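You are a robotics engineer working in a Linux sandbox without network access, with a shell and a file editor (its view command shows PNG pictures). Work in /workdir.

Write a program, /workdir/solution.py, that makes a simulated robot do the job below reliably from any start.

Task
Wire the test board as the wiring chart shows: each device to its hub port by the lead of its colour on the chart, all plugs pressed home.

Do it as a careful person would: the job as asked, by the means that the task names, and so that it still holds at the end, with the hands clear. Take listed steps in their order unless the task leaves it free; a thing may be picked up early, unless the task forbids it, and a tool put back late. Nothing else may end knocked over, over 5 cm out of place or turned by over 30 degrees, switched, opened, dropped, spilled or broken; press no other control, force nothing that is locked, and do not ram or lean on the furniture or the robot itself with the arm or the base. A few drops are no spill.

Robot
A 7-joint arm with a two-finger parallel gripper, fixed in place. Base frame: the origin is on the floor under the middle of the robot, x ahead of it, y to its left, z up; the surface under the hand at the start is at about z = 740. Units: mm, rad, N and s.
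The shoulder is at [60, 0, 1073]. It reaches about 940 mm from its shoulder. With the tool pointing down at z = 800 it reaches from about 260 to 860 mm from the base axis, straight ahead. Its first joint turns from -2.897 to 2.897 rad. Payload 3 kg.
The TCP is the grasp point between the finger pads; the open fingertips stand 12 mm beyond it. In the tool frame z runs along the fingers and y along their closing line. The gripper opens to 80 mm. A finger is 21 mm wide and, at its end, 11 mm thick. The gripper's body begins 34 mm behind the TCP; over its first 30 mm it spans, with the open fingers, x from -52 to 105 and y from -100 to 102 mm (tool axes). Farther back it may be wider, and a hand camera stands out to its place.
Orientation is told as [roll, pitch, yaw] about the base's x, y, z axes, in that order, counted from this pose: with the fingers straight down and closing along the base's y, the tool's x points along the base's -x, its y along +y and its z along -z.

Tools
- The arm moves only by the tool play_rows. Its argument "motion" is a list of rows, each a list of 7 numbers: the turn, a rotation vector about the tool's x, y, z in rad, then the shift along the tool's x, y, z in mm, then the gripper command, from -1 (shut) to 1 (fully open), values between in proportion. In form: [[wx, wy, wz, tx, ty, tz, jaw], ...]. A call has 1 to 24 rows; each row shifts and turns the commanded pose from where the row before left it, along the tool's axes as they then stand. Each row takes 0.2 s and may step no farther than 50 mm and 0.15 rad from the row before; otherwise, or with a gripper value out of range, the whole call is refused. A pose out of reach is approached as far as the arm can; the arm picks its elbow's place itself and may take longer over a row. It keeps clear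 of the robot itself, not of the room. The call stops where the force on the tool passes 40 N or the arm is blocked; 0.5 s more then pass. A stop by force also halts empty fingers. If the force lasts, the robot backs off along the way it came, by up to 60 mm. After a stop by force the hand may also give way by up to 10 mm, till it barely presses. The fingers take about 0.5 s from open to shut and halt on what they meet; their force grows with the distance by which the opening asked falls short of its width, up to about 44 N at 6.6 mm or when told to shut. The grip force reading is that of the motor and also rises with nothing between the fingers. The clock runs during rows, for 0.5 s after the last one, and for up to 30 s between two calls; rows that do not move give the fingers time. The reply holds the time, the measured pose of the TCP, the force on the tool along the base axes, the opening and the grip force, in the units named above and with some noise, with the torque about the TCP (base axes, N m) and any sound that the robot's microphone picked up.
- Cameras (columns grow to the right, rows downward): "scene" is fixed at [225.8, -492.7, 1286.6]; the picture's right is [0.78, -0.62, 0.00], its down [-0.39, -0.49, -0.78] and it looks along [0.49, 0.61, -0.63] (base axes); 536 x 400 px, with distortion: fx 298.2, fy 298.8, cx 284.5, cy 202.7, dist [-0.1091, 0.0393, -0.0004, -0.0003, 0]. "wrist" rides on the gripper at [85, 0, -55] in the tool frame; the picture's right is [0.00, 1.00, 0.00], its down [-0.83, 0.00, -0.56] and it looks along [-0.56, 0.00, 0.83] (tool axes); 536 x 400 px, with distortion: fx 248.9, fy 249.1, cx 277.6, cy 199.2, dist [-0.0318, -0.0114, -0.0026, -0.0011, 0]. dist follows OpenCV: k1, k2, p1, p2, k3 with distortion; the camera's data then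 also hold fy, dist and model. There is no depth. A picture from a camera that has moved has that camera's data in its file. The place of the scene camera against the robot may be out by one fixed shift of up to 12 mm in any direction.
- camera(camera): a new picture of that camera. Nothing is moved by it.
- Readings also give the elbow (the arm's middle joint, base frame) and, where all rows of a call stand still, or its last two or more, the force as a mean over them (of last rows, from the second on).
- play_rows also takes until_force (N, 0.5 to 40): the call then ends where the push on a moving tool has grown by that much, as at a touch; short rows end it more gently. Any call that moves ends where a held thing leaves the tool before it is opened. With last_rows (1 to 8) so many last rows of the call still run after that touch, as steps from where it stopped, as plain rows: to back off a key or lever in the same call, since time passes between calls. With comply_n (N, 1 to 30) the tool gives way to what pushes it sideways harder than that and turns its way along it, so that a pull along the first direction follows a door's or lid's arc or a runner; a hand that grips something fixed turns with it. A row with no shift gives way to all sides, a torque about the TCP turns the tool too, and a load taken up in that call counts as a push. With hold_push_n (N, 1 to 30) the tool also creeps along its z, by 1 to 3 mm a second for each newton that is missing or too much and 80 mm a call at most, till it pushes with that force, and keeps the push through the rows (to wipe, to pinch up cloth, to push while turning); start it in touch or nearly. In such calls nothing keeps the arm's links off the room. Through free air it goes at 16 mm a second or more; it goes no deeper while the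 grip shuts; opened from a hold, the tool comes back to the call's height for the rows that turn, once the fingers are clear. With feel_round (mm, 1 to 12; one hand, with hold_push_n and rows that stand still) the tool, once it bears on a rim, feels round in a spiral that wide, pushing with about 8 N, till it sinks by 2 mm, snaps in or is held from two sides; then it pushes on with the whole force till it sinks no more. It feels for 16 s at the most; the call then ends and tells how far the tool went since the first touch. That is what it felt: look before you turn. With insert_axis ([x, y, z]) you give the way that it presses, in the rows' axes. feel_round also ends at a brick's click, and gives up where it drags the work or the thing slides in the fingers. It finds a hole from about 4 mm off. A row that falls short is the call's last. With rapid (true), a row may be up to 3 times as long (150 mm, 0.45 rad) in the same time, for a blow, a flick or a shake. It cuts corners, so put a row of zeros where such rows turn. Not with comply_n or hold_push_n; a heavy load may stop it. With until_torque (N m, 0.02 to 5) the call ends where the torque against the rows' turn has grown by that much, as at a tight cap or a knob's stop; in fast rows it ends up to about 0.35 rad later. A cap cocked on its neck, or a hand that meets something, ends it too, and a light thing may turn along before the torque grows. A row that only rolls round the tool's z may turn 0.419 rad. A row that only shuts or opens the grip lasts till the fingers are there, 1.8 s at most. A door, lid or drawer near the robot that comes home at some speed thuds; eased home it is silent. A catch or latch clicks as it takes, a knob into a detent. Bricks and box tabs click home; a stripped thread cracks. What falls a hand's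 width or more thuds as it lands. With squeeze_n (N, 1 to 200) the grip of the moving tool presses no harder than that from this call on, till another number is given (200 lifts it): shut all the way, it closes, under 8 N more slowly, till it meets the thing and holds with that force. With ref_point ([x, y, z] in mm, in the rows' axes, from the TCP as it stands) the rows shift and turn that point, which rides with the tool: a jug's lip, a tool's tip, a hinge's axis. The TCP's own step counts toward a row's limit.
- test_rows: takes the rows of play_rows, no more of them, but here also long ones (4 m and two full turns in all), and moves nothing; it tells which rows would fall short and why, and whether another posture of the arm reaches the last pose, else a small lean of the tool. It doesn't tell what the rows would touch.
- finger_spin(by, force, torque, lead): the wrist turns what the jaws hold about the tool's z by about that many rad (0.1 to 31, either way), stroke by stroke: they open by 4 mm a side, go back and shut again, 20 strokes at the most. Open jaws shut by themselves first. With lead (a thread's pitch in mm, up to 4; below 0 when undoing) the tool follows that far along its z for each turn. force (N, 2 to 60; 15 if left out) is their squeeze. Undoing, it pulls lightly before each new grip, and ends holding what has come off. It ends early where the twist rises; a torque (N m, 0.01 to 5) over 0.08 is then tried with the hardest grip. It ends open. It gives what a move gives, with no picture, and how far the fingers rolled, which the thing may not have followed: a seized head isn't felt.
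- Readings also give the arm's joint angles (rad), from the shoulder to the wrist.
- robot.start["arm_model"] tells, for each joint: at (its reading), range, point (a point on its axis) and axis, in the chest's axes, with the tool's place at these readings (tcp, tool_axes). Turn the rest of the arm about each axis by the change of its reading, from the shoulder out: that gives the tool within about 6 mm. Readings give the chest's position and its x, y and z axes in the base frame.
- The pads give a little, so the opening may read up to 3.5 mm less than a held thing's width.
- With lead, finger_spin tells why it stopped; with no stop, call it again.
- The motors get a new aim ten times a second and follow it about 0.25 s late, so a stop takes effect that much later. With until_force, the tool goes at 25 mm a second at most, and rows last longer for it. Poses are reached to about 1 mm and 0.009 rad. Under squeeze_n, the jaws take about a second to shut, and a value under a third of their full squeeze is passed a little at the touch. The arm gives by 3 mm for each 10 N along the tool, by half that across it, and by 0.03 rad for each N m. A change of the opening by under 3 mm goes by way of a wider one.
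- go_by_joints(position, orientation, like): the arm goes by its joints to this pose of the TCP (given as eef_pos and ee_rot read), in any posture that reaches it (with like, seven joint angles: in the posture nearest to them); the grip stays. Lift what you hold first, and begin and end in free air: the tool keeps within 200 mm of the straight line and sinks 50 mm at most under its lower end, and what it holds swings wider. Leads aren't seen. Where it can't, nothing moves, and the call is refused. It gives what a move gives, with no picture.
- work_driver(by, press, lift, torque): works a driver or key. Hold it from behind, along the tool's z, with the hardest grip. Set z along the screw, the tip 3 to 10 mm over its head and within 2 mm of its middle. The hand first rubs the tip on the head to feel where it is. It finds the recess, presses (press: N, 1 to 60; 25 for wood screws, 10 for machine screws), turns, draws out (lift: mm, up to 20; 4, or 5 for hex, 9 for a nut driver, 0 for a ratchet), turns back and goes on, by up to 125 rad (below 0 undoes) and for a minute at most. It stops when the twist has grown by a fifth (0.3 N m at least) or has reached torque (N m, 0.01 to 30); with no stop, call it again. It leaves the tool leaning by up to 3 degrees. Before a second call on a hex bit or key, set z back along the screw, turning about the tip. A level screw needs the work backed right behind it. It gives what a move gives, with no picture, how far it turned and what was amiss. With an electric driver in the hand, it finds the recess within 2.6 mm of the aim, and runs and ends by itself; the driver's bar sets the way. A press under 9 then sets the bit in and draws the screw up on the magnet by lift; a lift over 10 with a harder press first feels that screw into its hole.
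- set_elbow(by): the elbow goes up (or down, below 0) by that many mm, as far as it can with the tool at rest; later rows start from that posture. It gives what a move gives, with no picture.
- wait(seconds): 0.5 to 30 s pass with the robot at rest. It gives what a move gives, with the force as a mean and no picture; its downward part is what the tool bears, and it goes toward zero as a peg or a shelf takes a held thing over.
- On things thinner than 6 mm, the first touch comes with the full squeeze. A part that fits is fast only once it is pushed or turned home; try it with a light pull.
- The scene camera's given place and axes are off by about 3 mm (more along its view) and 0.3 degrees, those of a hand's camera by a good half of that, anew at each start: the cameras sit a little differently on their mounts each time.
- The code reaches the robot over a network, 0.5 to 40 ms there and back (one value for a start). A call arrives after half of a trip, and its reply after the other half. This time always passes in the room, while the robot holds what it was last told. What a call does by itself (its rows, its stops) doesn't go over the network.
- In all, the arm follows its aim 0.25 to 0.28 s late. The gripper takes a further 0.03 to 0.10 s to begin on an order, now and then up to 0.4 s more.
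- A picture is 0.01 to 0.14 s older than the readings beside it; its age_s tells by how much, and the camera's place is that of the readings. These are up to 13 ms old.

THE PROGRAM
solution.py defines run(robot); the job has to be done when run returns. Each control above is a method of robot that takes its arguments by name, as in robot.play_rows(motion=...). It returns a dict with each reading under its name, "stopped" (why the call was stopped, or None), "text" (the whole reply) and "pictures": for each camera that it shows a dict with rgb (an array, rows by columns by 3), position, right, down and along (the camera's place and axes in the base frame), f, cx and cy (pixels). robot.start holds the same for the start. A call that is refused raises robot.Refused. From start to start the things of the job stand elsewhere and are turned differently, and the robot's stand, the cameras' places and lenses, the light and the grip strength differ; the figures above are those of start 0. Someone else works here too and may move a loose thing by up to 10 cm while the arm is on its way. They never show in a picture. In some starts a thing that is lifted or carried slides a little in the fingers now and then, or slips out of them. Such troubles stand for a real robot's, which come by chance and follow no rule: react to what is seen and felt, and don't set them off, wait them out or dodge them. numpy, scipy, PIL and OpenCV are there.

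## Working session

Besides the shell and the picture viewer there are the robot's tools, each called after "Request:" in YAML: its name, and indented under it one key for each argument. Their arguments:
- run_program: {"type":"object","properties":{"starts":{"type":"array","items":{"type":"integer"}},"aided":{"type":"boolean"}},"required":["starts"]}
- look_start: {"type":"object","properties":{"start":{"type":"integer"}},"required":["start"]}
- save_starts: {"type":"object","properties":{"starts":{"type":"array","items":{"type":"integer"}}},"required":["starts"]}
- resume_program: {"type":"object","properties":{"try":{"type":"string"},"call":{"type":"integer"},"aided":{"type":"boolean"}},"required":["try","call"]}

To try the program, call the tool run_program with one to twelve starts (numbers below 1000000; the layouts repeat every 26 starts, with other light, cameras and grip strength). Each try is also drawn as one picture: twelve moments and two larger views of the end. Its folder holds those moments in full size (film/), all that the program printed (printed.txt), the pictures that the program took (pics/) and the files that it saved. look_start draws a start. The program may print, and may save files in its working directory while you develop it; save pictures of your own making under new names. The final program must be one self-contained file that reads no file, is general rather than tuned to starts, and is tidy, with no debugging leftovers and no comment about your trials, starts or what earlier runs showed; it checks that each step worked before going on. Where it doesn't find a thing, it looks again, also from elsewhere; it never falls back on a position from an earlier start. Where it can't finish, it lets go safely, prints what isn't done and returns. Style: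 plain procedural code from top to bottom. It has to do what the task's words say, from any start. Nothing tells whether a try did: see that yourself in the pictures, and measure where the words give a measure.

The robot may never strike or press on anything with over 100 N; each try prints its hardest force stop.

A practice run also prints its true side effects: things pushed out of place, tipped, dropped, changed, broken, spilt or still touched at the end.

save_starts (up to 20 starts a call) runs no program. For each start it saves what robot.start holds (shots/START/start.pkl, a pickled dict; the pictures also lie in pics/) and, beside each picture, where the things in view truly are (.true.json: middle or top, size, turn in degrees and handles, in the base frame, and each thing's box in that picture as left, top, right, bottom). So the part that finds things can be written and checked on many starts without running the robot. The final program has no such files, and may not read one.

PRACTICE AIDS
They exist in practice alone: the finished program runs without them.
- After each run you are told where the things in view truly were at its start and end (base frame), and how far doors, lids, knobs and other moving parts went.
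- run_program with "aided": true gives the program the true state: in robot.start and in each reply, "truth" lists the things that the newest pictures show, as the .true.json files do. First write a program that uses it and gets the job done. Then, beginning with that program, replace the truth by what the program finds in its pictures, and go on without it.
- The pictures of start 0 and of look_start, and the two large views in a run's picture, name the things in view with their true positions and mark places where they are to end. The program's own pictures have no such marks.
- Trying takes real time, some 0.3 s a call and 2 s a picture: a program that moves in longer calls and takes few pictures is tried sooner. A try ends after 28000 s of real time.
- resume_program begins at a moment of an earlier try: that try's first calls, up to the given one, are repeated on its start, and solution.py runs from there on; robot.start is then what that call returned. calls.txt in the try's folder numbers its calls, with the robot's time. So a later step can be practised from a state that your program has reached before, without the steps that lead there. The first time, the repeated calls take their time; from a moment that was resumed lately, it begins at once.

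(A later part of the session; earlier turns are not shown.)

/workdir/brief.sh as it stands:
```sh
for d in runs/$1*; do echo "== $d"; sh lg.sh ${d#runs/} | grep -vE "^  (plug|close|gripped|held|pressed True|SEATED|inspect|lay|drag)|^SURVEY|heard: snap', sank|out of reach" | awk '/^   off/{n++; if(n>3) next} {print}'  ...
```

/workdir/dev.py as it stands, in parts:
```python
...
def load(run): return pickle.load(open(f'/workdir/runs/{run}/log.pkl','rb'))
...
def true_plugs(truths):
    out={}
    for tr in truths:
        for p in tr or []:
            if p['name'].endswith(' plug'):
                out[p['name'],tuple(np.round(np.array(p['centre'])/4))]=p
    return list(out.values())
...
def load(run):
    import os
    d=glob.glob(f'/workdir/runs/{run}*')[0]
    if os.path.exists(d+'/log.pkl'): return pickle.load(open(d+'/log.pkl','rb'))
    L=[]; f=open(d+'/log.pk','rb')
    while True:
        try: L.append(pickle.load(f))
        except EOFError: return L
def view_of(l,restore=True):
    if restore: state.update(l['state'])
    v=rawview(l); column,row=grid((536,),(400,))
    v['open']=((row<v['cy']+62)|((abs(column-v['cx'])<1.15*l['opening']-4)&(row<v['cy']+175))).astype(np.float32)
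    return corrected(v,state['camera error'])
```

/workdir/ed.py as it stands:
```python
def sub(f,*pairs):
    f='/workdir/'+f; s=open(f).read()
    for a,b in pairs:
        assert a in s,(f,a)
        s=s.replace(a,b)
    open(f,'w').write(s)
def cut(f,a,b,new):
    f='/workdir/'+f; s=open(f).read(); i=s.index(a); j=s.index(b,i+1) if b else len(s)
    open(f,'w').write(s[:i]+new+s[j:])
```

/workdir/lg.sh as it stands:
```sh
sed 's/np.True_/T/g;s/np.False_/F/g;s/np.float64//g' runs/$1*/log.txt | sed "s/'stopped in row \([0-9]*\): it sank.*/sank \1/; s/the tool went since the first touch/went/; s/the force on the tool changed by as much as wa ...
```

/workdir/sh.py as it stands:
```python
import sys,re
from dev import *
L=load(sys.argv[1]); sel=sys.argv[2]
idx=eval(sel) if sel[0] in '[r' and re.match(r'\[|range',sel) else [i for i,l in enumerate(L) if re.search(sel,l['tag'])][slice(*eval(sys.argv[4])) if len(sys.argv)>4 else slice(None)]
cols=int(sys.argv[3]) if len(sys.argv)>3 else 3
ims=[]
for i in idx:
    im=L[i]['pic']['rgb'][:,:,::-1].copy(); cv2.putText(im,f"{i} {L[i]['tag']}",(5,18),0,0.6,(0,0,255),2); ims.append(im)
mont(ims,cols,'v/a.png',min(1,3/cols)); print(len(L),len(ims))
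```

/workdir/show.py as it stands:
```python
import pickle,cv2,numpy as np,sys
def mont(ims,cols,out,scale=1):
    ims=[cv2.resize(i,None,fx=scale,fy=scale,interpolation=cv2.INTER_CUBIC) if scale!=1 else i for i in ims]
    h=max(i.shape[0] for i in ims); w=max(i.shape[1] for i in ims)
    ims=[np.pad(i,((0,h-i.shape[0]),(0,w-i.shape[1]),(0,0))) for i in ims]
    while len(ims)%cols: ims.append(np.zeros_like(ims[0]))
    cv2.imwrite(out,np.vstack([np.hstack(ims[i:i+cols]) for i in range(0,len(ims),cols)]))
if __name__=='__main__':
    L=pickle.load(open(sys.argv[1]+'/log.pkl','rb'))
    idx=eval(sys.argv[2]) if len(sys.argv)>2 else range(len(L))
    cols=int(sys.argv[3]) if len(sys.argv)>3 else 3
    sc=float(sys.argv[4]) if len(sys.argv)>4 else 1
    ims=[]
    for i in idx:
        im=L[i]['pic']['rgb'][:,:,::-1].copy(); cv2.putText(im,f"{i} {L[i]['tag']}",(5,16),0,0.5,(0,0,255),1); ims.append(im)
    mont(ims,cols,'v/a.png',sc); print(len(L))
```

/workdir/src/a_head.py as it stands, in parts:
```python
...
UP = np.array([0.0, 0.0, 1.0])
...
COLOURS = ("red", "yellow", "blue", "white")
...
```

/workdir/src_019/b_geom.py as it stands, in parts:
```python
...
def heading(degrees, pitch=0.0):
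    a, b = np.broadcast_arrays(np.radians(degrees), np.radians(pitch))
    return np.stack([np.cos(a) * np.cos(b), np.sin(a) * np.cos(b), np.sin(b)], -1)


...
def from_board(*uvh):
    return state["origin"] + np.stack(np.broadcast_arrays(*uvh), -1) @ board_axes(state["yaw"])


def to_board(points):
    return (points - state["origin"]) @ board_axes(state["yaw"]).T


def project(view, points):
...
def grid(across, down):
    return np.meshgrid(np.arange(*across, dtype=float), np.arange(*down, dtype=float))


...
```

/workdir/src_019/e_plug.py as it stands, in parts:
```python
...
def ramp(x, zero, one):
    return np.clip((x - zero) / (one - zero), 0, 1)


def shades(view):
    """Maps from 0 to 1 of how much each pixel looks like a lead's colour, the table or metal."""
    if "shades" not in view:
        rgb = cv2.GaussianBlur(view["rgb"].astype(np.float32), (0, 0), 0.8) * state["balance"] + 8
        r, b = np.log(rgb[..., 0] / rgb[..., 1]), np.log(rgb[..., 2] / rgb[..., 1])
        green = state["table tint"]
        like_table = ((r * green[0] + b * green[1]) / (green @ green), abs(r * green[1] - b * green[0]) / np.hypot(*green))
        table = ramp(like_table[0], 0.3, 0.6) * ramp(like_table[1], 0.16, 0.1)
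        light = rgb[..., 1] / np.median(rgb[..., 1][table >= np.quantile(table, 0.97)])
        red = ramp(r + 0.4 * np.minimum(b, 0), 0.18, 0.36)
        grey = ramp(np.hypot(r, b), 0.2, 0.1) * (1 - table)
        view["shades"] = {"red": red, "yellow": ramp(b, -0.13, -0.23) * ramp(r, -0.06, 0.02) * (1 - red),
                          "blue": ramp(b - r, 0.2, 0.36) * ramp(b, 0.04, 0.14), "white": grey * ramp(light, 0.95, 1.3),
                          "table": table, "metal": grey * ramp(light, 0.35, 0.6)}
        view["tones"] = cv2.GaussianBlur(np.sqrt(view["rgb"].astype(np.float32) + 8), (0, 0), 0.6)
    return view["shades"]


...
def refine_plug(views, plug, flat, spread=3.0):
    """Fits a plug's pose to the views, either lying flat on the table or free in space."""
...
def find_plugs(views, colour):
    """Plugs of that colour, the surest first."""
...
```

Request:
run_program:
  starts: [7,17,2,4,6,1]
  aided: true

```text
start 7: the program ran to its end; ended at 785 s after 577 calls; force stops 0; side effects: none; picture: runs/022_start7/film.png
truly, at the start (base frame, mm): red lead middle [399.0, 438.0, 747.0]; red plug middle [218.0, 453.0, 747.0], turned 112.0 degrees; red plug middle [537.0, 305.0, 747.0], turned -144.0 degrees; yellow lead middle [320.0, 614.0, 743.0]; yellow plug middle [178.0, 760.0, 747.0], turned 44.0 degrees; yellow plug middle [461.0, 467.0, 747.0], turned 44.0 degrees; white lead middle [310.0, 434.0, 743.0]; white plug middle [145.0, 554.0, 747.0], turned 54.0 degrees; white plug middle [475.0, 314.0, 747.0], turned 54.0 degrees; blue lead middle [261.0, 543.0, 743.0]; blue plug middle [110.0, 680.0, 747.0], turned 48.0 degrees; blue plug middle [411.0, 406.0, 747.0], turned 48.0 degrees
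truly, at the end (base frame, mm): red lead middle [331.0, 681.0, 816.0]; red plug middle [236.0, 773.0, 792.0], turned -70.0 degrees; red plug middle [380.0, 638.0, 792.0], turned 114.0 degrees; yellow lead middle [360.0, 671.0, 895.0]; yellow plug middle [293.0, 717.0, 792.0], turned -113.0 degrees; yellow plug middle [412.0, 606.0, 792.0], turned 113.0 degrees; white lead middle [424.0, 609.0, 889.0]; white plug middle [347.0, 671.0, 792.0], turned 112.0 degrees; white plug middle [491.0, 519.0, 792.0], turned -113.0 degrees; blue lead middle [500.0, 537.0, 895.0]; blue plug middle [445.0, 573.0, 792.0], turned 112.0 degrees; blue plug middle [547.0, 462.0, 792.0], turned -112.0 degrees; suction cup middle [81.0, 803.0, 753.0], turned 45.0 degrees; buffer sleeve middle [0.0, 742.0, 752.0], turned 45.0 degrees; suction cup middle [36.0, 848.0, 753.0], turned 45.0 degrees; buffer sleeve middle [-42.0, 785.0, 752.0], turned 45.0 degrees
solution.py:661: RuntimeWarning: overflow encountered in multiply
  return 2 * cv2.distanceTransform((~mask).astype(np.uint8), cv2.DIST_L2, 5)
The board is wired.

start 17: the program ran to its end; ended at 958 s after 708 calls; force stops 0; side effects: none; picture: runs/022_start17/film.png
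truly, at the start (base frame, mm): red lead middle [532.0, 369.0, 743.0]; red plug middle [403.0, 527.0, 747.0], turned 39.0 degrees; red plug middle [661.0, 211.0, 747.0], turned 39.0 degrees; yellow lead middle [483.0, 497.0, 743.0]; yellow plug middle [350.0, 651.0, 747.0], turned 42.0 degrees; yellow plug middle [635.0, 365.0, 748.0], turned 55.0 degrees; white lead middle [387.0, 450.0, 743.0]; white plug middle [284.0, 626.0, 747.0], turned 30.0 degrees; white plug middle [490.0, 274.0, 747.0], turned 30.0 degrees; blue lead middle [537.0, 383.0, 746.0]; blue plug middle [374.0, 323.0, 747.0], turned 137.0 degrees; blue plug middle [695.0, 293.0, 747.0], turned 43.0 degrees
truly, at the end (base frame, mm): red lead middle [508.0, 587.0, 840.0]; red plug middle [413.0, 667.0, 792.0], turned 68.0 degrees; red plug middle [557.0, 532.0, 792.0], turned 158.0 degrees; yellow lead middle [531.0, 533.0, 802.0]; yellow plug middle [470.0, 610.0, 792.0], turned 105.0 degrees; yellow plug middle [589.0, 499.0, 793.0], turned 111.0 degrees; white lead middle [615.0, 495.0, 887.0]; white plug middle [524.0, 565.0, 793.0], turned 68.0 degrees; white plug middle [668.0, 414.0, 792.0], turned -161.0 degrees; blue lead middle [637.0, 445.0, 819.0]; blue plug middle [621.0, 467.0, 792.0], turned -103.0 degrees; blue plug middle [724.0, 357.0, 792.0], turned 68.0 degrees; wiring chart middle [813.0, 592.0, 873.0], turned -62.0 degrees
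The board is wired.

start 2: the program ran to its end; ended at 698 s after 540 calls; force stops 0; side effects: none; picture: runs/022_start2/film.png
truly, at the start (base frame, mm): red lead middle [462.0, 357.0, 743.0]; red plug middle [308.0, 486.0, 747.0], turned 45.0 degrees; red plug middle [613.0, 223.0, 747.0], turned 42.0 degrees; yellow lead middle [368.0, 493.0, 743.0]; yellow plug middle [199.0, 608.0, 747.0], turned 56.0 degrees; yellow plug middle [536.0, 378.0, 747.0], turned 56.0 degrees; white lead middle [243.0, 441.0, 743.0]; white plug middle [101.0, 587.0, 747.0], turned 44.0 degrees; white plug middle [385.0, 294.0, 747.0], turned 44.0 degrees; blue lead middle [419.0, 414.0, 745.0]; blue plug middle [287.0, 570.0, 748.0], turned 37.0 degrees; blue plug middle [551.0, 260.0, 747.0], turned 43.0 degrees
truly, at the end (base frame, mm): red lead middle [420.0, 608.0, 889.0]; red plug middle [343.0, 667.0, 792.0], turned -63.0 degrees; red plug middle [486.0, 532.0, 792.0], turned 23.0 degrees; yellow lead middle [473.0, 560.0, 895.0]; yellow plug middle [399.0, 611.0, 792.0], turned 68.0 degrees; yellow plug middle [518.0, 499.0, 792.0], turned -157.0 degrees; white lead middle [533.0, 510.0, 885.0]; white plug middle [453.0, 565.0, 792.0], turned 148.0 degrees; white plug middle [597.0, 413.0, 792.0], turned -113.0 degrees; blue lead middle [611.0, 436.0, 893.0]; blue plug middle [551.0, 467.0, 792.0], turned 112.0 degrees; blue plug middle [654.0, 357.0, 792.0], turned -113.0 degrees; suction cup middle [187.0, 697.0, 753.0], turned 45.0 degrees; buffer sleeve middle [106.0, 636.0, 752.0], turned 45.0 degrees; suction cup middle [142.0, 742.0, 753.0], turned 45.0 degrees; buffer sleeve middle [64.0, 679.0, 752.0], turned 45.0 degrees
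truly, parts that move: top tool cabinet drawer slides from 0 (shut) to 375 (open) mm: 0 at the start, 0 to 0 on the way, 0 at the end; second tool cabinet drawer slides from 0 (shut) to 375 (open) mm: 0 at the start, 0 to 0 on the way, 0 at the end
The board is wired.

start 4: the program ran to its end; ended at 1665 s after 1172 calls; force stops 1, the hardest at 40 N; side effects: none; picture: runs/022_start4/film.png
truly, at the start (base frame, mm): red lead middle [283.0, 490.0, 743.0]; red plug middle [142.0, 637.0, 747.0], turned 44.0 degrees; red plug middle [424.0, 343.0, 747.0], turned 44.0 degrees; yellow lead middle [443.0, 422.0, 743.0]; yellow plug middle [296.0, 563.0, 747.0], turned 46.0 degrees; yellow plug middle [590.0, 280.0, 747.0], turned 46.0 degrees; white lead middle [335.0, 386.0, 743.0]; white plug middle [179.0, 518.0, 747.0], turned 50.0 degrees; white plug middle [490.0, 254.0, 747.0], turned 50.0 degrees; blue lead middle [309.0, 501.0, 744.0]; blue plug middle [183.0, 654.0, 747.0], turned 47.0 degrees; blue plug middle [356.0, 313.0, 747.0], turned -10.0 degrees; wiring chart middle [589.0, 669.0, 873.0], turned -45.0 degrees
truly, at the end (base frame, mm): red lead middle [384.0, 651.0, 891.0]; red plug middle [307.0, 703.0, 792.0], turned 112.0 degrees; red plug middle [450.0, 568.0, 792.0], turned -112.0 degrees; yellow lead middle [422.0, 584.0, 823.0]; yellow plug middle [364.0, 647.0, 793.0], turned -114.0 degrees; yellow plug middle [483.0, 535.0, 792.0], turned -111.0 degrees; white lead middle [237.0, 448.0, 745.0]; white plug middle [142.0, 602.0, 747.0], turned -4.0 degrees; white plug middle [394.0, 330.0, 747.0], turned -130.0 degrees; blue lead middle [521.0, 468.0, 827.0]; blue plug middle [515.0, 503.0, 792.0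], turned 114.0 degrees; blue plug middle [618.0, 392.0, 792.0], turned -113.0 degrees; suction cup middle [151.0, 733.0, 753.0], turned 45.0 degrees; buffer sleeve middle [71.0, 672.0, 752.0], turned 45.0 degrees; suction cup middle [107.0, 777.0, 753.0], turned 45.0 degrees; wiring chart middle [589.0, 669.0, 873.0], turned -45.0 degrees
Not done: no plug is known to sit home in VALVE, port 1

start 6: the program ran to its end; ended at 883 s after 619 calls; force stops 1, the hardest at 40 N; side effects: none; picture: runs/022_start6/film.png
truly, at the start (base frame, mm): red lead middle [534.0, 505.0, 743.0]; red plug middle [363.0, 612.0, 747.0], turned 70.0 degrees; red plug middle [679.0, 364.0, 747.0], turned 43.0 degrees; yellow lead middle [460.0, 613.0, 743.0]; yellow plug middle [311.0, 752.0, 747.0], turned 45.0 degrees; yellow plug middle [599.0, 466.0, 747.0], turned 34.0 degrees; white lead middle [455.0, 408.0, 743.0]; white plug middle [311.0, 552.0, 747.0], turned 45.0 degrees; white plug middle [599.0, 264.0, 747.0], turned 45.0 degrees; blue lead middle [436.0, 511.0, 743.0]; blue plug middle [292.0, 655.0, 747.0], turned 45.0 degrees; blue plug middle [580.0, 367.0, 747.0], turned 45.0 degrees
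truly, at the end (base frame, mm): red lead middle [477.0, 724.0, 878.0]; red plug middle [377.0, 773.0, 792.0], turned -15.0 degrees; red plug middle [521.0, 639.0, 792.0], turned -111.0 degrees; yellow lead middle [496.0, 669.0, 896.0]; yellow plug middle [434.0, 718.0, 792.0], turned -157.0 degrees; yellow plug middle [554.0, 606.0, 792.0], turned 113.0 degrees; white lead middle [567.0, 609.0, 889.0]; white plug middle [489.0, 671.0, 792.0], turned 112.0 degrees; white plug middle [632.0, 519.0, 792.0], turned -112.0 degrees; blue lead middle [644.0, 541.0, 893.0]; blue plug middle [586.0, 573.0, 792.0], turned 110.0 degrees; blue plug middle [689.0, 462.0, 792.0], turned -110.0 degrees
The board is wired.

start 1: the program ran to its end; ended at 746 s after 544 calls; force stops 0; side effects: none; picture: runs/022_start1/film.png
truly, at the start (base frame, mm): red lead middle [369.0, 364.0, 743.0]; red plug middle [224.0, 507.0, 747.0], turned 45.0 degrees; red plug middle [514.0, 220.0, 747.0], turned 45.0 degrees; yellow lead middle [409.0, 520.0, 743.0]; yellow plug middle [268.0, 667.0, 747.0], turned 44.0 degrees; yellow plug middle [550.0, 373.0, 747.0], turned 44.0 degrees; white lead middle [296.0, 401.0, 743.0]; white plug middle [144.0, 537.0, 747.0], turned 48.0 degrees; white plug middle [447.0, 265.0, 747.0], turned 48.0 degrees; blue lead middle [421.0, 430.0, 743.0]; blue plug middle [277.0, 573.0, 747.0], turned 45.0 degrees; blue plug middle [566.0, 287.0, 747.0], turned 45.0 degrees
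truly, at the end (base frame, mm): red lead middle [388.0, 645.0, 891.0]; red plug middle [306.0, 702.0, 792.0], turned -24.0 degrees; red plug middle [450.0, 567.0, 792.0], turned -112.0 degrees; yellow lead middle [438.0, 595.0, 894.0]; yellow plug middle [364.0, 646.0, 792.0], turned 67.0 degrees; yellow plug middle [483.0, 535.0, 792.0], turned 159.0 degrees; white lead middle [493.0, 540.0, 887.0]; white plug middle [417.0, 600.0, 793.0], turned 112.0 degrees; white plug middle [561.0, 448.0, 792.0], turned -112.0 degrees; blue lead middle [572.0, 467.0, 895.0]; blue plug middle [515.0, 503.0, 792.0], turned 113.0 degrees; blue plug middle [618.0, 391.0, 792.0], turned -112.0 degrees; suction cup middle [151.0, 733.0, 753.0], turned 45.0 degrees; buffer sleeve middle [71.0, 672.0, 752.0], turned 45.0 degrees; suction cup middle [107.0, 777.0, 753.0], turned 45.0 degrees; buffer sleeve middle [28.0, 714.0, 752.0], turned 45.0 degrees
truly, parts that move: top tool cabinet drawer slides from 0 (shut) to 375 (open) mm: 0 at the start, 0 to 0 on the way, 0 at the end
The board is wired.
```

```bash
cd /workdir && sh brief.sh 022_start4 110
```

```text
== runs/022_start4
TAKE 35 yellow [277,-104] -> aside 42 [92,0,0]
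   off 58 [-6,-1,0] 0.01 [0.698, 0.112, 0.283, 1.976, -0.005, 1.201, 0.201]
TAKE 65 yellow [-129,-110] -> aside 59 0 65 [9,-28,0]
TAKE 87 yellow [224,-245] -> port 3 2 [79,48,-0]
TAKE 127 yellow [-112,-157] -> aside 58 21 6.70 [128,-26,0]
   off 129 [3,0,5] 0.00 [0.867, 0.539, 0.202, 1.998, 0.426, 0.845, -2.295]
TAKE 159 yellow [-111,-201] -> GATE 3 [-13,48,0]
   # 182 play_rows ['went: [-2, 5, -1]'] [-3, -1, 6] 
  pressed False [-5,2,-3]
  rocked False [-5,2,-4]
   off 184 [2,-0,-9] 0.01 [1.829, 1.047, -0.761, 1.929, -0.11, -0.354, 0.96]
   # 193 play_rows ['went: [0, -5, -4]'] [3, -0, 6] 
  pressed False [4,-2,-8]
  rocked False [3,-5,-15]
   # 204 play_rows ["stopped in row 3: TOUCH"] [-0, -0, -0] [1.393, 0.557, -0.387, 2.229, 1.073, 0.932, 0.417]
TAKE 216 yellow [-59,-227] -> GATE 3 [-23,48,-0]
   # 223 play_rows ["stopped in row 4: TOUCH"] [-1, -0, 1] [1.309, 0.805, -0.374, 1.824, 0.67, 1.429, 0.141]
   # 240 play_rows ['went: [2, -4, -6]'] [0, 1, 5] 
  pressed False [4,-0,-9]
  rocked False [4,-4,-17]
   # 249 play_rows ['went: [-10, -0, -1]'] [-2, -3, 8] 
  pressed False [-7,-6,-14]
  rocked False [-8,-4,-14]
   # 260 play_rows ['went: [-1, -1, -10]', sank 18
  pressed False [-0,-0,-22]
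   # 261 play_rows ['stopped in row 19: the force on the tool passed its limit at 40 N (the readings are from after the stop)'] [0
  rocked False [-2,2,-21]
TAKE 337 yellow [-150,-13,43] -> GATE 3 [157,42,0]
TAKE 383 blue [-278,-132] -> aside 43 [68,-12,0]
   # 400 play_rows ["stopped in row 4: TOUCH"] [0, 0, 0] [1.47, 0.691, -0.213, 2.089, 0.202, 0.19, 0.281]
TAKE 414 blue [-151,-124] -> port 4 4 [181,48,0]
   # 434 play_rows ['stopped in row 17: the held thing left the tool'] [0, 0, -0] [0.813, 0, 0.22, 2.229, -0.202, 0.532, -1.15]
LOST 434
TAKE 446 blue [-85,-122] -> port 4 3 [142,48,0]
TAKE 483 blue [152,-236] -> LAMP 2 [48,44,-0]
TAKE 519 red [116,-177] -> port 2 2 [88,48,0]
   # 528 play_rows ["stopped in row 4: TOUCH"] [0, -0, 1] [0.044, 1.049, 1.011, 2, -1.632, 1.649, -0.344]
TAKE 562 red [-277,-176] -> STOP 4 [-42,48,0]
LOST 577
TAKE 589 red [-275,-160] -> STOP 4 [-34,48,0]
TAKE 632 white [-174,-231] -> aside 40 [90,0,0]
TAKE 661 white [-165,-226] -> port 1 30 [-57,48,0]
MISS 665 31.70 [-1,-1,66]
TAKE 677 white [215,-200,8] -> aside 42 [95,0,0]
MISS 681 31.70 [-3,1,63]
TAKE 693 white [220,-199] -> VALVE 27 [93,32,0]
MISS 697 32.00 [-0,0,66]
TAKE 709 white [-166,-226] -> aside 91 [122,0,0]
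TAKE 736 white [-168,-188] -> port 1 4 [-53,48,-0]
MISS 740 31.60 [3,3,64]
TAKE 752 white [-167,-187] -> aside 66 [126,0,0]
TAKE 779 white [-195,-145] -> port 1 5 [222,48,0]
MISS 784 31.70 [0,-1,60]
TAKE 798 white [182,-200] -> VALVE 2 [93,48,0]
MISS 802 31.80 [0,3,64]
TAKE 814 white [-195,-146] -> aside 66 [43,0,0]
TAKE 843 white [-214,-209] -> port 1 5 [-57,48,0]
MISS 847 31.90 [-0,0,67]
TAKE 859 white [-214,-209] -> aside 66 [123,0,0]
TAKE 888 white [-230,-169] -> port 1 5 [228,48,0]
MISS 893 31.70 [-1,2,69]
TAKE 907 white [150,-201] -> VALVE 2 [95,48,0]
MISS 911 31.60 [2,1,64]
TAKE 923 white [-230,-169] -> aside 66 [47,0,0]
TAKE 947 white [-242,-131] -> port 1 5 [220,48,0]
MISS 952 31.90 [-2,-1,61]
TAKE 966 white [131,-203] -> VALVE 2 [95,48,0]
MISS 971 32.00 [-0,0,65]
TAKE 983 white [-242,-131] -> aside 70 [39,-12,0]
TAKE 1014 white [-265,-196] -> port 1 5 [229,48,0]
MISS 1020 32.00 [-0,-0,65]
TAKE 1034 white [116,-205] -> VALVE 2 [96,48,0]
MISS 1038 31.60 [0,-1,66]
TAKE 1050 white [-264,-196] -> aside 66 [48,0,0]
TAKE 1078 white [-270,-241] -> port 1 5 [-62,48,-0]
MISS 1082 31.70 [-1,-1,64]
TAKE 1094 white [-270,-241] -> aside 66 [117,0,0]
TAKE 1118 white [-278,-156] -> port 1 5 [228,48,0]
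MISS 1124 31.70 [0,0,64]
TAKE 1138 white [104,-208] -> VALVE 2 [94,48,0]
MISS 1142 31.60 [3,0,64]
TAKE 1154 white [-278,-156] -> aside 66 [48,0,0]
```

View /workdir/runs/022_start4/film.png

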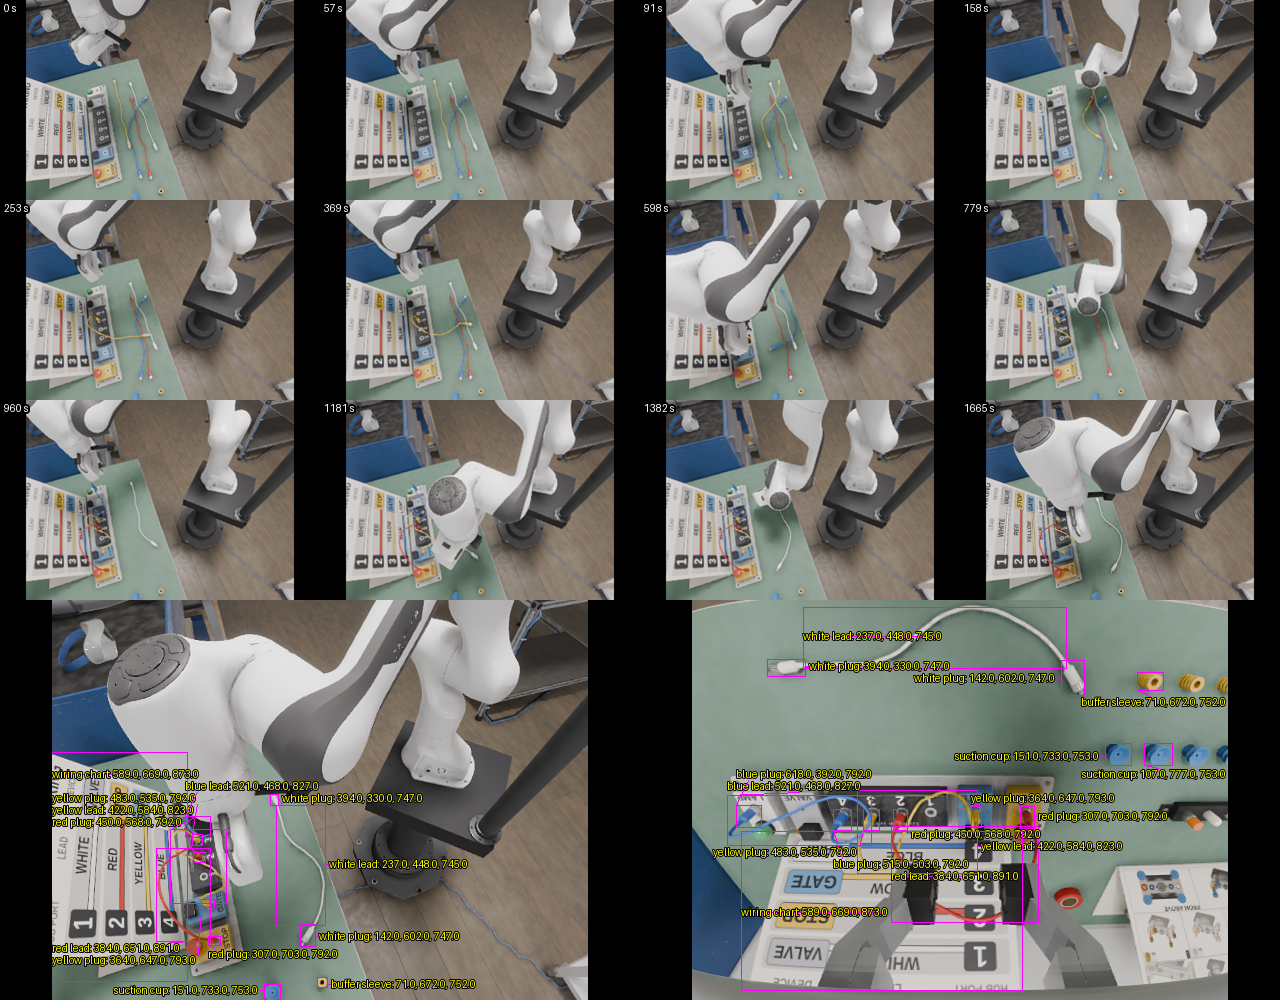

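```bash
cd /workdir && sh lg.sh 022_start4 | grep -A1 "^TAKE.*white" | grep close | head -12; python3 sh.py 022_start4 "close_in #(665|681|697|713|740|784|802|911|971)" 3
```

```text
  close 0.91 [-0.1,-0.1,0.] 1.10 err[0.3, 0.2, 0.4] tilt90
  close 0.46 [-1.4,0.7,0.] 0.42 err[-0.7, 1.2, 0.4] tilt90
  close 0.38 [-0.2,0.2,0.3] 0.19 err[-8.7, 7.7, 2.1] tilt90
  close 0.46 [-0.6,0.6,0.] 2.53 err[-5.4, 5.7, 0.4] tilt90
  close 0.58 [-0.9,-0.2,0.] 1.15 err[-1.0, 0.6, 0.4] tilt90
  close 0.91 [-0.1,-0.9,0.] 0.76 err[0.0, 0.1, 0.4] tilt90
  close 0.39 [0.4,-0.2,0.] 0.23 err[-0.2, 0.4, 0.4] tilt90
  close 0.56 [0.4,-1.6,0.] 0.33 err[-0.0, -0.2, 0.4] tilt90
  close 0.79 [0.2,0.4,0.] 1.73 err[-0.9, 0.0, 0.4] tilt90
  close 0.49 [-0.6,0.4,0.] 0.16 err[-0.6, 1.3, 0.4] tilt90
  close 0.86 [-0.7,0.1,0.] 0.23 err[-0.2, 0.6, 0.4] tilt90
  close 0.42 [0.8,0.6,0.] 0.87 err[0.4, 1.0, 0.4] tilt90
194 8
```

View /workdir/v/a.png

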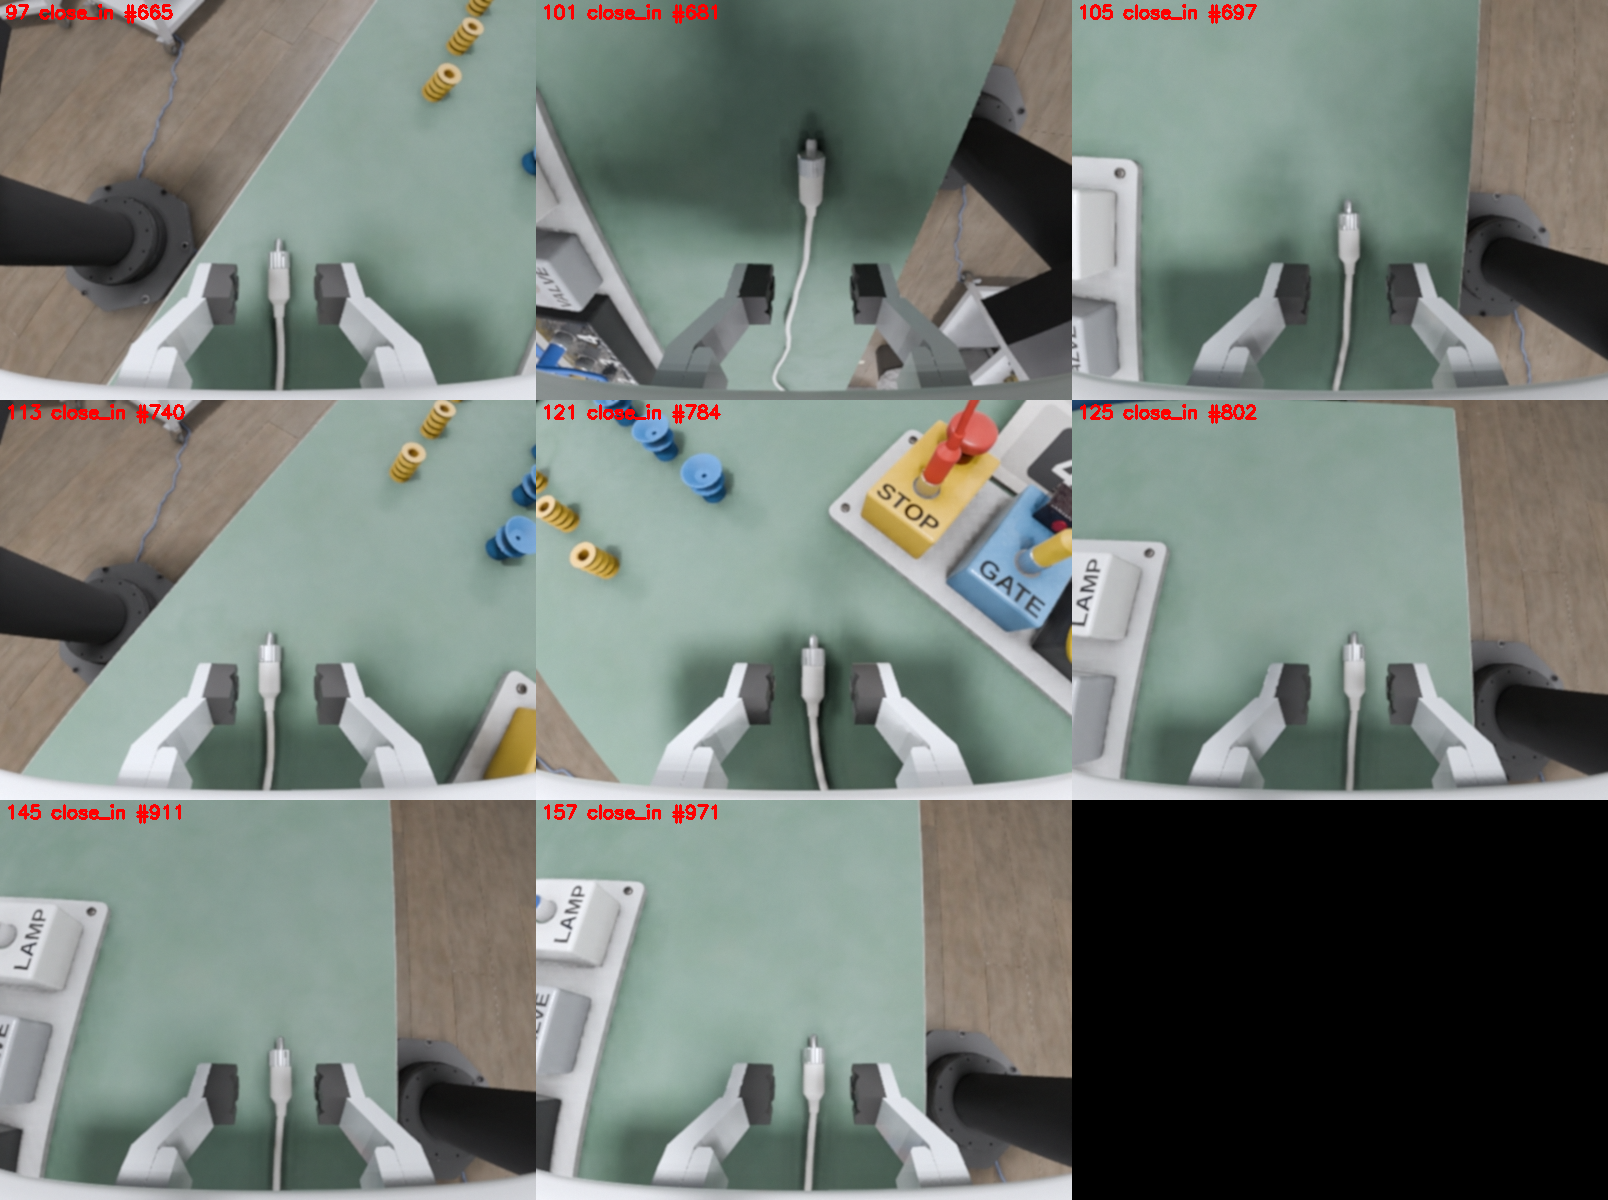

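```bash
cd /workdir && cat > t_white.py <<'E'
import sys,pickle
from dev import *
say=lambda *a:None
def cases():
    out=[]
    for d in sorted(glob.glob('runs/022*')+glob.glob('runs/014*')+glob.glob('runs/012*')+['runs/019_start0','runs/019_start17']+[x for a in sys.argv[2:] for x in glob.glob('runs/'+a+'*')]):
        L=load(d[5:]); seen=set(); i=0
        while i<len(L):
            l=L[i]
            if l['tag'].startswith('wire_up') and all(x['tag'].startswith('wire_up') for x in L[i:i+3]) and i+3<=len(L):
                key=tuple(sorted(tuple(np.round(np.array(p['centre'])/6)) for p in true_plugs([x['truth'] for x in L[i:i+3]]) if p['name']=='white plug'))
                if key not in seen: out.append((d[5:],i,'survey',L[i:i+3]))
                seen.add(key); i+=3; continue
            if l['tag'].startswith(('close_in','take')): out.append((d[5:],i,'close',[l]))
            i+=1
    return out
C=cases()
res=[];cl={c:[] for c in COLOURS}
for run,i,kind,ls in C:
    V=[view_of(l) for l in ls]; T=true_plugs([l['truth'] for l in ls])
    if kind=='survey':
        W=[p for p in T if p['name']=='white plug' and to_board(np.array(p['centre']))[2]<48]
        if not W: continue
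        F=find_plugs(V,'white')
        for p in W:
            f=min(F,key=lambda f:np.linalg.norm(f['middle']-p['centre']),default=None)
            e=np.linalg.norm(f['middle']-p['centre']) if f else 99
            res.append((e,f['score'] if e<20 else 0))
            if e>3 or f['score']<0.8: print(run,i,'e%.1f'%e,'s%.2f'%res[-1][1],to_board(np.array(p['centre'])).round(),p['tilt'])
        for f in F:
            if f['score']>0.66 and min(np.linalg.norm(f['middle']-p['centre']) for p in T if p['name']=='white plug')>20: print(run,i,'FALSE %.2f'%f['score'],to_board(f['middle']).round())
    else:
        l=ls[0]; p=min(T,key=lambda p:np.linalg.norm(l['p']-65*UP-p['centre']),default=None)
        if p is None or np.linalg.norm(l['p']-65*UP-p['centre'])>28 or p['tilt']<87: continue
        col=p['name'].split()[0]
        fits=[refine_plug(V,dict(colour=col,middle=np.array(p['centre']),axis=heading(p['yaw']+90+k)),True,1.5) for k in (0,180)]
        f=max(fits,key=lambda f:f['score']); cl[col].append((f['score'],np.linalg.norm((f['middle']-p['centre'])[:2])))
res=np.array(res); print('survey',len(res),np.quantile(res[:,0],[.5,.9,1]).round(1),np.quantile(res[:,1],[0,.05,.1,.5]).round(2))
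for c in cl:
    a=np.array(cl[c]); print(c,len(a),np.quantile(a[:,0],[0,.05,.1,.25,.5]).round(2),np.quantile(a[:,1],[.5,.9,1]).round(1))
E
time python3 t_white.py old
```

```text
019_start17 68 FALSE 0.67 [190.  34.  42.]
022_start4 79 e2.1 s0.67 [ 229. -200.    7.] 90
022_start4 94 e165.4 s0.00 [ 227. -200.    7.] 90
022_start4 110 e3.1 s0.88 [ 219. -201.    7.] 90
022_start4 118 e1.8 s0.78 [ 184. -201.    7.] 90
022_start4 130 e1.0 s0.79 [-214. -210.    7.] 90
022_start4 138 e0.7 s0.80 [-230. -170.    7.] 90
022_start4 150 e0.7 s0.78 [-242. -131.    7.] 90
survey 55 [  1.    2.  165.4] [0.   0.78 0.81 0.93]
red 35 [0.44 0.93 0.97 0.98 1.  ] [0.6 1.1 5.4]
yellow 80 [0.65 0.91 0.92 0.95 1.  ] [0.6 1.  3. ]
blue 42 [0.91 0.92 0.94 0.96 0.99] [0.6 0.9 0.9]
white 46 [0.39 0.42 0.47 0.59 0.89] [0.7 1.2 1.5]
real	2m25.353s
user	2m23.146s
sys	0m0.838s
```

```bash
cd /workdir && python3 - <<'E'
from ed import *
sub('src/e_plug.py',
('''        light = rgb[..., 1] / np.median(rgb[..., 1][table >= np.quantile(table, 0.97)])
''','''        usual = np.median(rgb[..., 1][table >= np.quantile(table, 0.97)])
        lit, weight = (cv2.GaussianBlur(a, (0, 0), 7) for a in (table * rgb[..., 1], table))
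        light = rgb[..., 1] / np.minimum((lit + 0.03 * usual) / (weight + 0.03), usual)
'''),
('grey * ramp(light, 0.95, 1.3)','grey * ramp(light, 0.92, 1.22)'))
E
python3 - <<'E'
from dev import *
L=load('022_start4'); ims=[]
for i in (97,101,125,94):
    v=view_of(L[i]); s=shades(v); ims+=[v['rgb'][:,:,::-1].copy(),np.dstack([s['white']*255]*3).astype(np.uint8),np.dstack([s['metal']*255,s['table']*255,s['metal']*255]).astype(np.uint8)]
mont(ims,3,'v/a.png',0.8)
E
python3 t_white.py new
```

```text
019_start0 7 FALSE 0.76 [103.  40.  29.]
019_start0 7 FALSE 0.71 [ 15. -50.  31.]
019_start0 108 FALSE 0.73 [-247.  -43.    7.]
019_start0 108 FALSE 0.73 [-231.  -46.   11.]
019_start0 108 FALSE 0.70 [-165.  -67.   68.]
019_start0 108 FALSE 0.69 [-149.  -74.   86.]
019_start17 7 FALSE 0.71 [105.  57.   7.]
019_start17 7 FALSE 0.70 [104.  39.  30.]
019_start17 61 FALSE 0.78 [-243.  -43.    7.]
019_start17 61 FALSE 0.75 [-226.  -56.   37.]
019_start17 68 FALSE 0.76 [-238.  -44.    7.]
022_start1 7 FALSE 0.77 [-234.  -44.    7.]
022_start1 7 FALSE 0.75 [104.  47.  21.]
022_start1 23 FALSE 0.74 [-227.  -48.   18.]
022_start1 23 FALSE 0.73 [-239.  -43.    7.]
022_start1 53 FALSE 0.76 [-241.  -43.    7.]
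022_start1 53 FALSE 0.76 [-228.  -54.   33.]
022_start1 53 FALSE 0.67 [105.  40.  29.]
022_start1 60 FALSE 0.77 [-234.  -46.   14.]
022_start1 60 FALSE 0.74 [-248.  -43.    7.]
022_start1 60 FALSE 0.71 [ 98. -42.  14.]
022_start1 60 FALSE 0.67 [-106.  -70.   84.]
022_start17 7 FALSE 0.77 [-234.  -44.    7.]
022_start17 7 FALSE 0.75 [104.  47.  21.]
022_start17 23 FALSE 0.74 [-227.  -48.   18.]
022_start17 23 FALSE 0.73 [-239.  -43.    7.]
022_start17 53 FALSE 0.76 [-241.  -43.    7.]
022_start17 53 FALSE 0.76 [-228.  -54.   33.]
022_start17 53 FALSE 0.67 [105.  40.  29.]
022_start17 60 FALSE 0.77 [-234.  -46.   14.]
022_start17 60 FALSE 0.74 [-248.  -43.    7.]
022_start17 60 FALSE 0.71 [ 98. -42.  14.]
022_start17 60 FALSE 0.67 [-106.  -70.   84.]
022_start2 9 FALSE 0.76 [103.  45.  24.]
022_start2 9 FALSE 0.71 [105.  25.  53.]
022_start2 20 FALSE 0.72 [-233.  -45.   10.]
022_start2 20 FALSE 0.71 [-247.  -43.    7.]
022_start2 20 FALSE 0.69 [68. 55.  7.]
022_start4 7 FALSE 0.76 [-243.  -43.    7.]
022_start4 7 FALSE 0.71 [102.  43.  26.]
022_start4 42 FALSE 0.76 [-228.  -47.   15.]
022_start4 42 FALSE 0.75 [-239.  -44.    7.]
022_start4 79 FALSE 0.70 [-247.  -43.    7.]
022_start4 79 FALSE 0.66 [-215.  -52.   27.]
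022_start4 94 FALSE 0.75 [-226.  -49.   21.]
022_start4 94 FALSE 0.75 [-244.  -43.    7.]
022_start4 94 FALSE 0.72 [-171.  -66.   69.]
022_start4 110 e3.0 s1.01 [ 219. -201.    7.] 90
022_start4 110 FALSE 0.74 [-246.  -43.    7.]
022_start4 110 FALSE 0.72 [-170.  -67.   71.]
022_start4 118 FALSE 0.75 [-244.  -43.    7.]
022_start4 118 FALSE 0.73 [-228.  -55.   34.]
022_start4 118 FALSE 0.72 [-172.  -67.   70.]
022_start4 130 FALSE 0.74 [-164.  -68.   74.]
022_start4 130 FALSE 0.74 [-228.  -48.   19.]
022_start4 130 FALSE 0.73 [-248.  -43.    7.]
022_start4 138 FALSE 0.75 [-243.  -43.    7.]
022_start4 138 FALSE 0.73 [-170.  -66.   69.]
022_start4 138 FALSE 0.71 [-228.  -48.   19.]
022_start4 150 FALSE 0.76 [-241.  -47.   17.]
022_start4 162 FALSE 0.75 [-236.  -47.   15.]
022_start4 162 FALSE 0.72 [-225.  -51.   24.]
022_start4 174 FALSE 0.73 [-239.  -44.    7.]
022_start4 174 FALSE 0.73 [-228.  -48.   17.]
022_start4 174 FALSE 0.73 [-228.  -54.   34.]
022_start4 182 FALSE 0.74 [-231.  -46.   12.]
022_start4 182 FALSE 0.73 [-247.  -43.    7.]
022_start4 182 FALSE 0.70 [-170.  -63.   64.]
022_start6 7 FALSE 0.76 [-242.  -44.    8.]
022_start6 7 FALSE 0.74 [-226.  -56.   38.]
022_start6 7 FALSE 0.70 [104.  40.  29.]
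022_start6 77 FALSE 0.73 [-170.  -66.   71.]
022_start6 77 FALSE 0.72 [-225.  -50.   21.]
022_start6 77 FALSE 0.71 [-245.  -43.    7.]
022_start7 7 FALSE 0.70 [104.  47.  20.]
022_start7 62 FALSE 0.76 [-229.  -46.   15.]
022_start7 62 FALSE 0.75 [-228.  -55.   34.]
022_start7 62 FALSE 0.70 [-170.  -64.   66.]
survey 55 [1. 2. 3.] [0.87 0.91 0.93 0.98]
red 35 [0.44 0.93 0.97 0.98 1.  ] [0.6 1.1 5.4]
yellow 80 [0.65 0.91 0.92 0.95 1.  ] [0.6 1.  3. ]
blue 42 [0.91 0.92 0.94 0.96 0.99] [0.6 0.9 0.9]
white 46 [0.88 0.89 0.9  0.93 0.96] [0.7 1.3 1.5]
```

View /workdir/v/a.png

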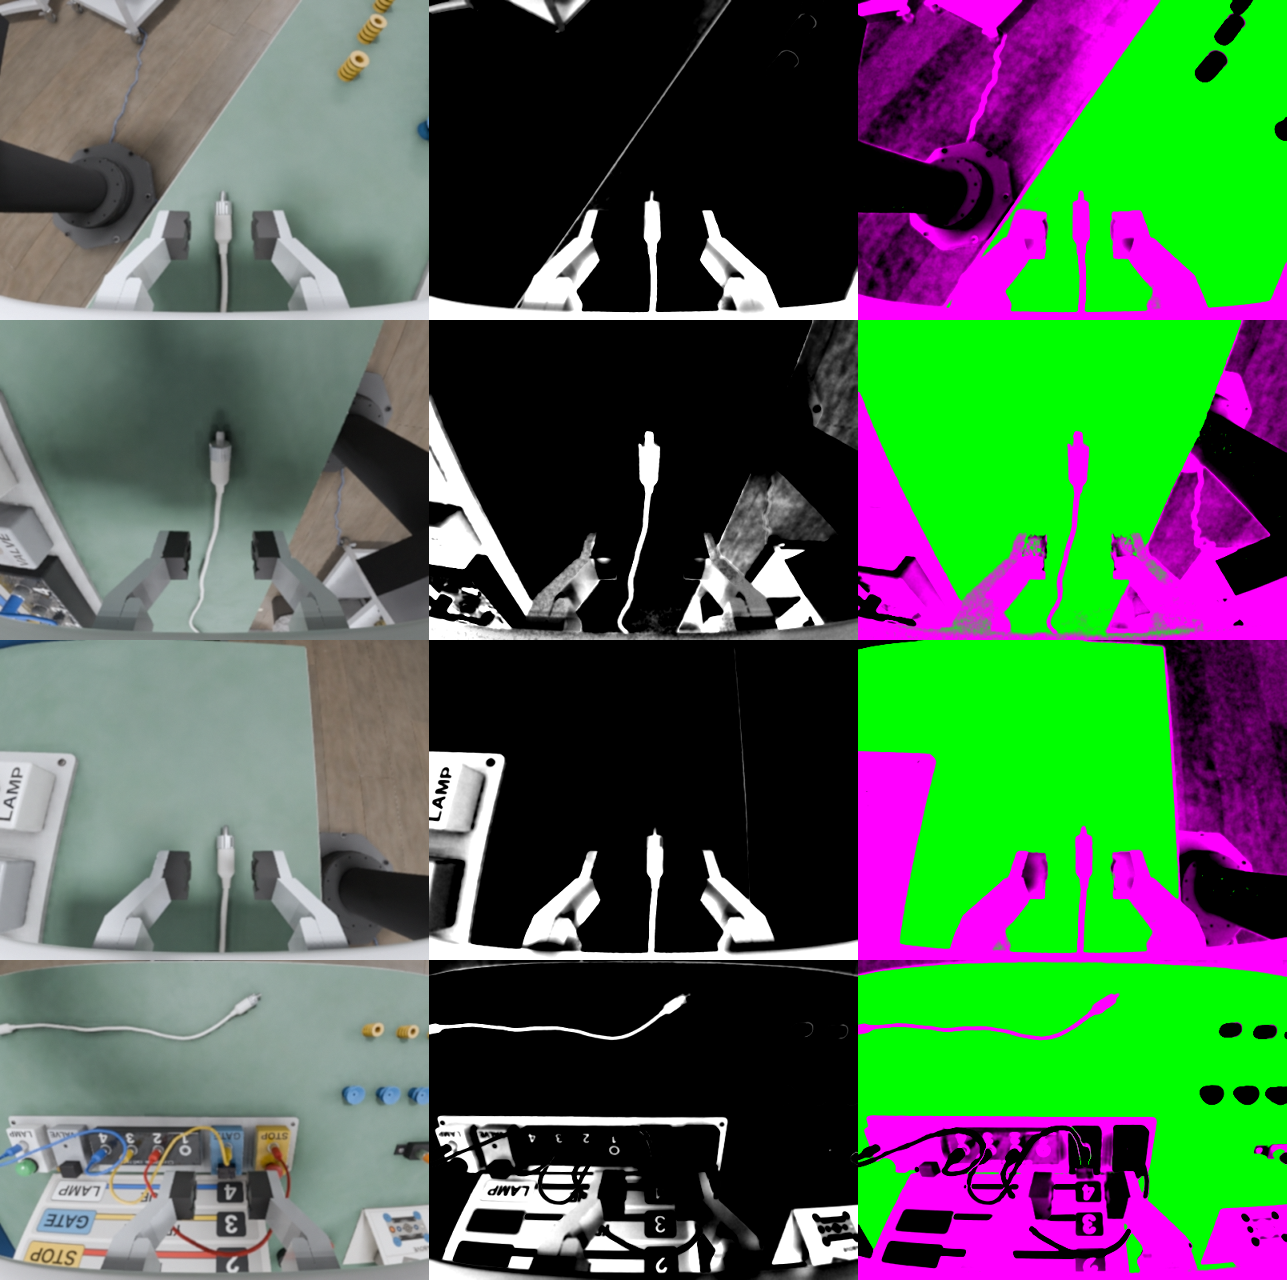

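```bash
cd /workdir && python3 - <<'E'
from ed import *
sub('src/e_plug.py',
('''        light = rgb[..., 1] / np.minimum((lit + 0.03 * usual) / (weight + 0.03), usual)
''','''        nearby = np.minimum((lit + 0.03 * usual) / (weight + 0.03), usual)
        plate = project(view, from_board(*grid((-271, 272, 20.8), (-49.5, 68, 19.4)), 6)).reshape(-1, 2)
        light = rgb[..., 1] / cv2.fillConvexPoly(nearby, cv2.convexHull(plate.astype(np.int32)), 1.07 * usual)
'''))
E
python3 t_white.py new | tail -22; for s in 17 6 7 2 1; do sh brief.sh 022_start$s/ 45; done 2>&1 | head -5
```

```text
== runs/022_start17/calls.txt
sed: can't read runs/022_start17/calls.txt*/log.txt: No such file or directory
== runs/022_start17/film
sed: can't read runs/022_start17/film*/log.txt: No such file or directory
== runs/022_start17/film.pngTraceback (most recent call last):
  File "/workdir/t_white.py", line 36, in <module>
    fits=[refine_plug(V,dict(colour=col,middle=np.array(p['centre']),axis=heading(p['yaw']+90+k)),True,1.5) for k in (0,180)]
          ~~~~~~~~~~~^^^^^^^^^^^^^^^^^^^^^^^^^^^^^^^^^^^^^^^^^^^^^^^^^^^^^^^^^^^^^^^^^^^^^^^^^^^^^^^^^^^^^^
  File "/workdir/src/e_plug.py", line 110, in refine_plug
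    best, score = climb(lambda x: plug_score(views, plug["colour"], *poses(x)), start,
                  ~~~~~^^^^^^^^^^^^^^^^^^^^^^^^^^^^^^^^^^^^^^^^^^^^^^^^^^^^^^^^^^^^^^^
                        (spread * np.array([1, 1, 3, 1.3, 4]))[:len(start)], rounds=6 if flat else 9, batch=96)
                        ^^^^^^^^^^^^^^^^^^^^^^^^^^^^^^^^^^^^^^^^^^^^^^^^^^^^^^^^^^^^^^^^^^^^^^^^^^^^^^^^^^^^^^^
  File "/workdir/src/b_geom.py", line 84, in climb
    scores = score(trials)
  File "/workdir/src/e_plug.py", line 110, in <lambda>
    best, score = climb(lambda x: plug_score(views, plug["colour"], *poses(x)), start,
                                  ~~~~~~~~~~^^^^^^^^^^^^^^^^^^^^^^^^^^^^^^^^^^
  File "/workdir/src/e_plug.py", line 96, in plug_score
    scores = np.array([colour_score(view, colour, middles, axes) for view in views])
                       ~~~~~~~~~~~~^^^^^^^^^^^^^^^^^^^^^^^^^^^^^
  File "/workdir/src/e_plug.py", line 51, in colour_score
    maps = shades(view)
  File "/workdir/src/e_plug.py", line 21, in shades
    light = rgb[..., 1] / cv2.fillConvexPoly(nearby, cv2.convexHull(plate.astype(np.int32)), 1.07 * usual)
                          ~~~~~~~~~~~~~~~~~~^^^^^^^^^^^^^^^^^^^^^^^^^^^^^^^^^^^^^^^^^^^^^^^^^^^^^^^^^^^^^^
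cv2.error: OpenCV(4.12.0) :-1: error: (-5:Bad argument) in function 'fillConvexPoly'
> Overload resolution failed:
>  - Scalar value for argument 'color' is not numeric
>  - Scalar value for argument 'color' is not numeric
```

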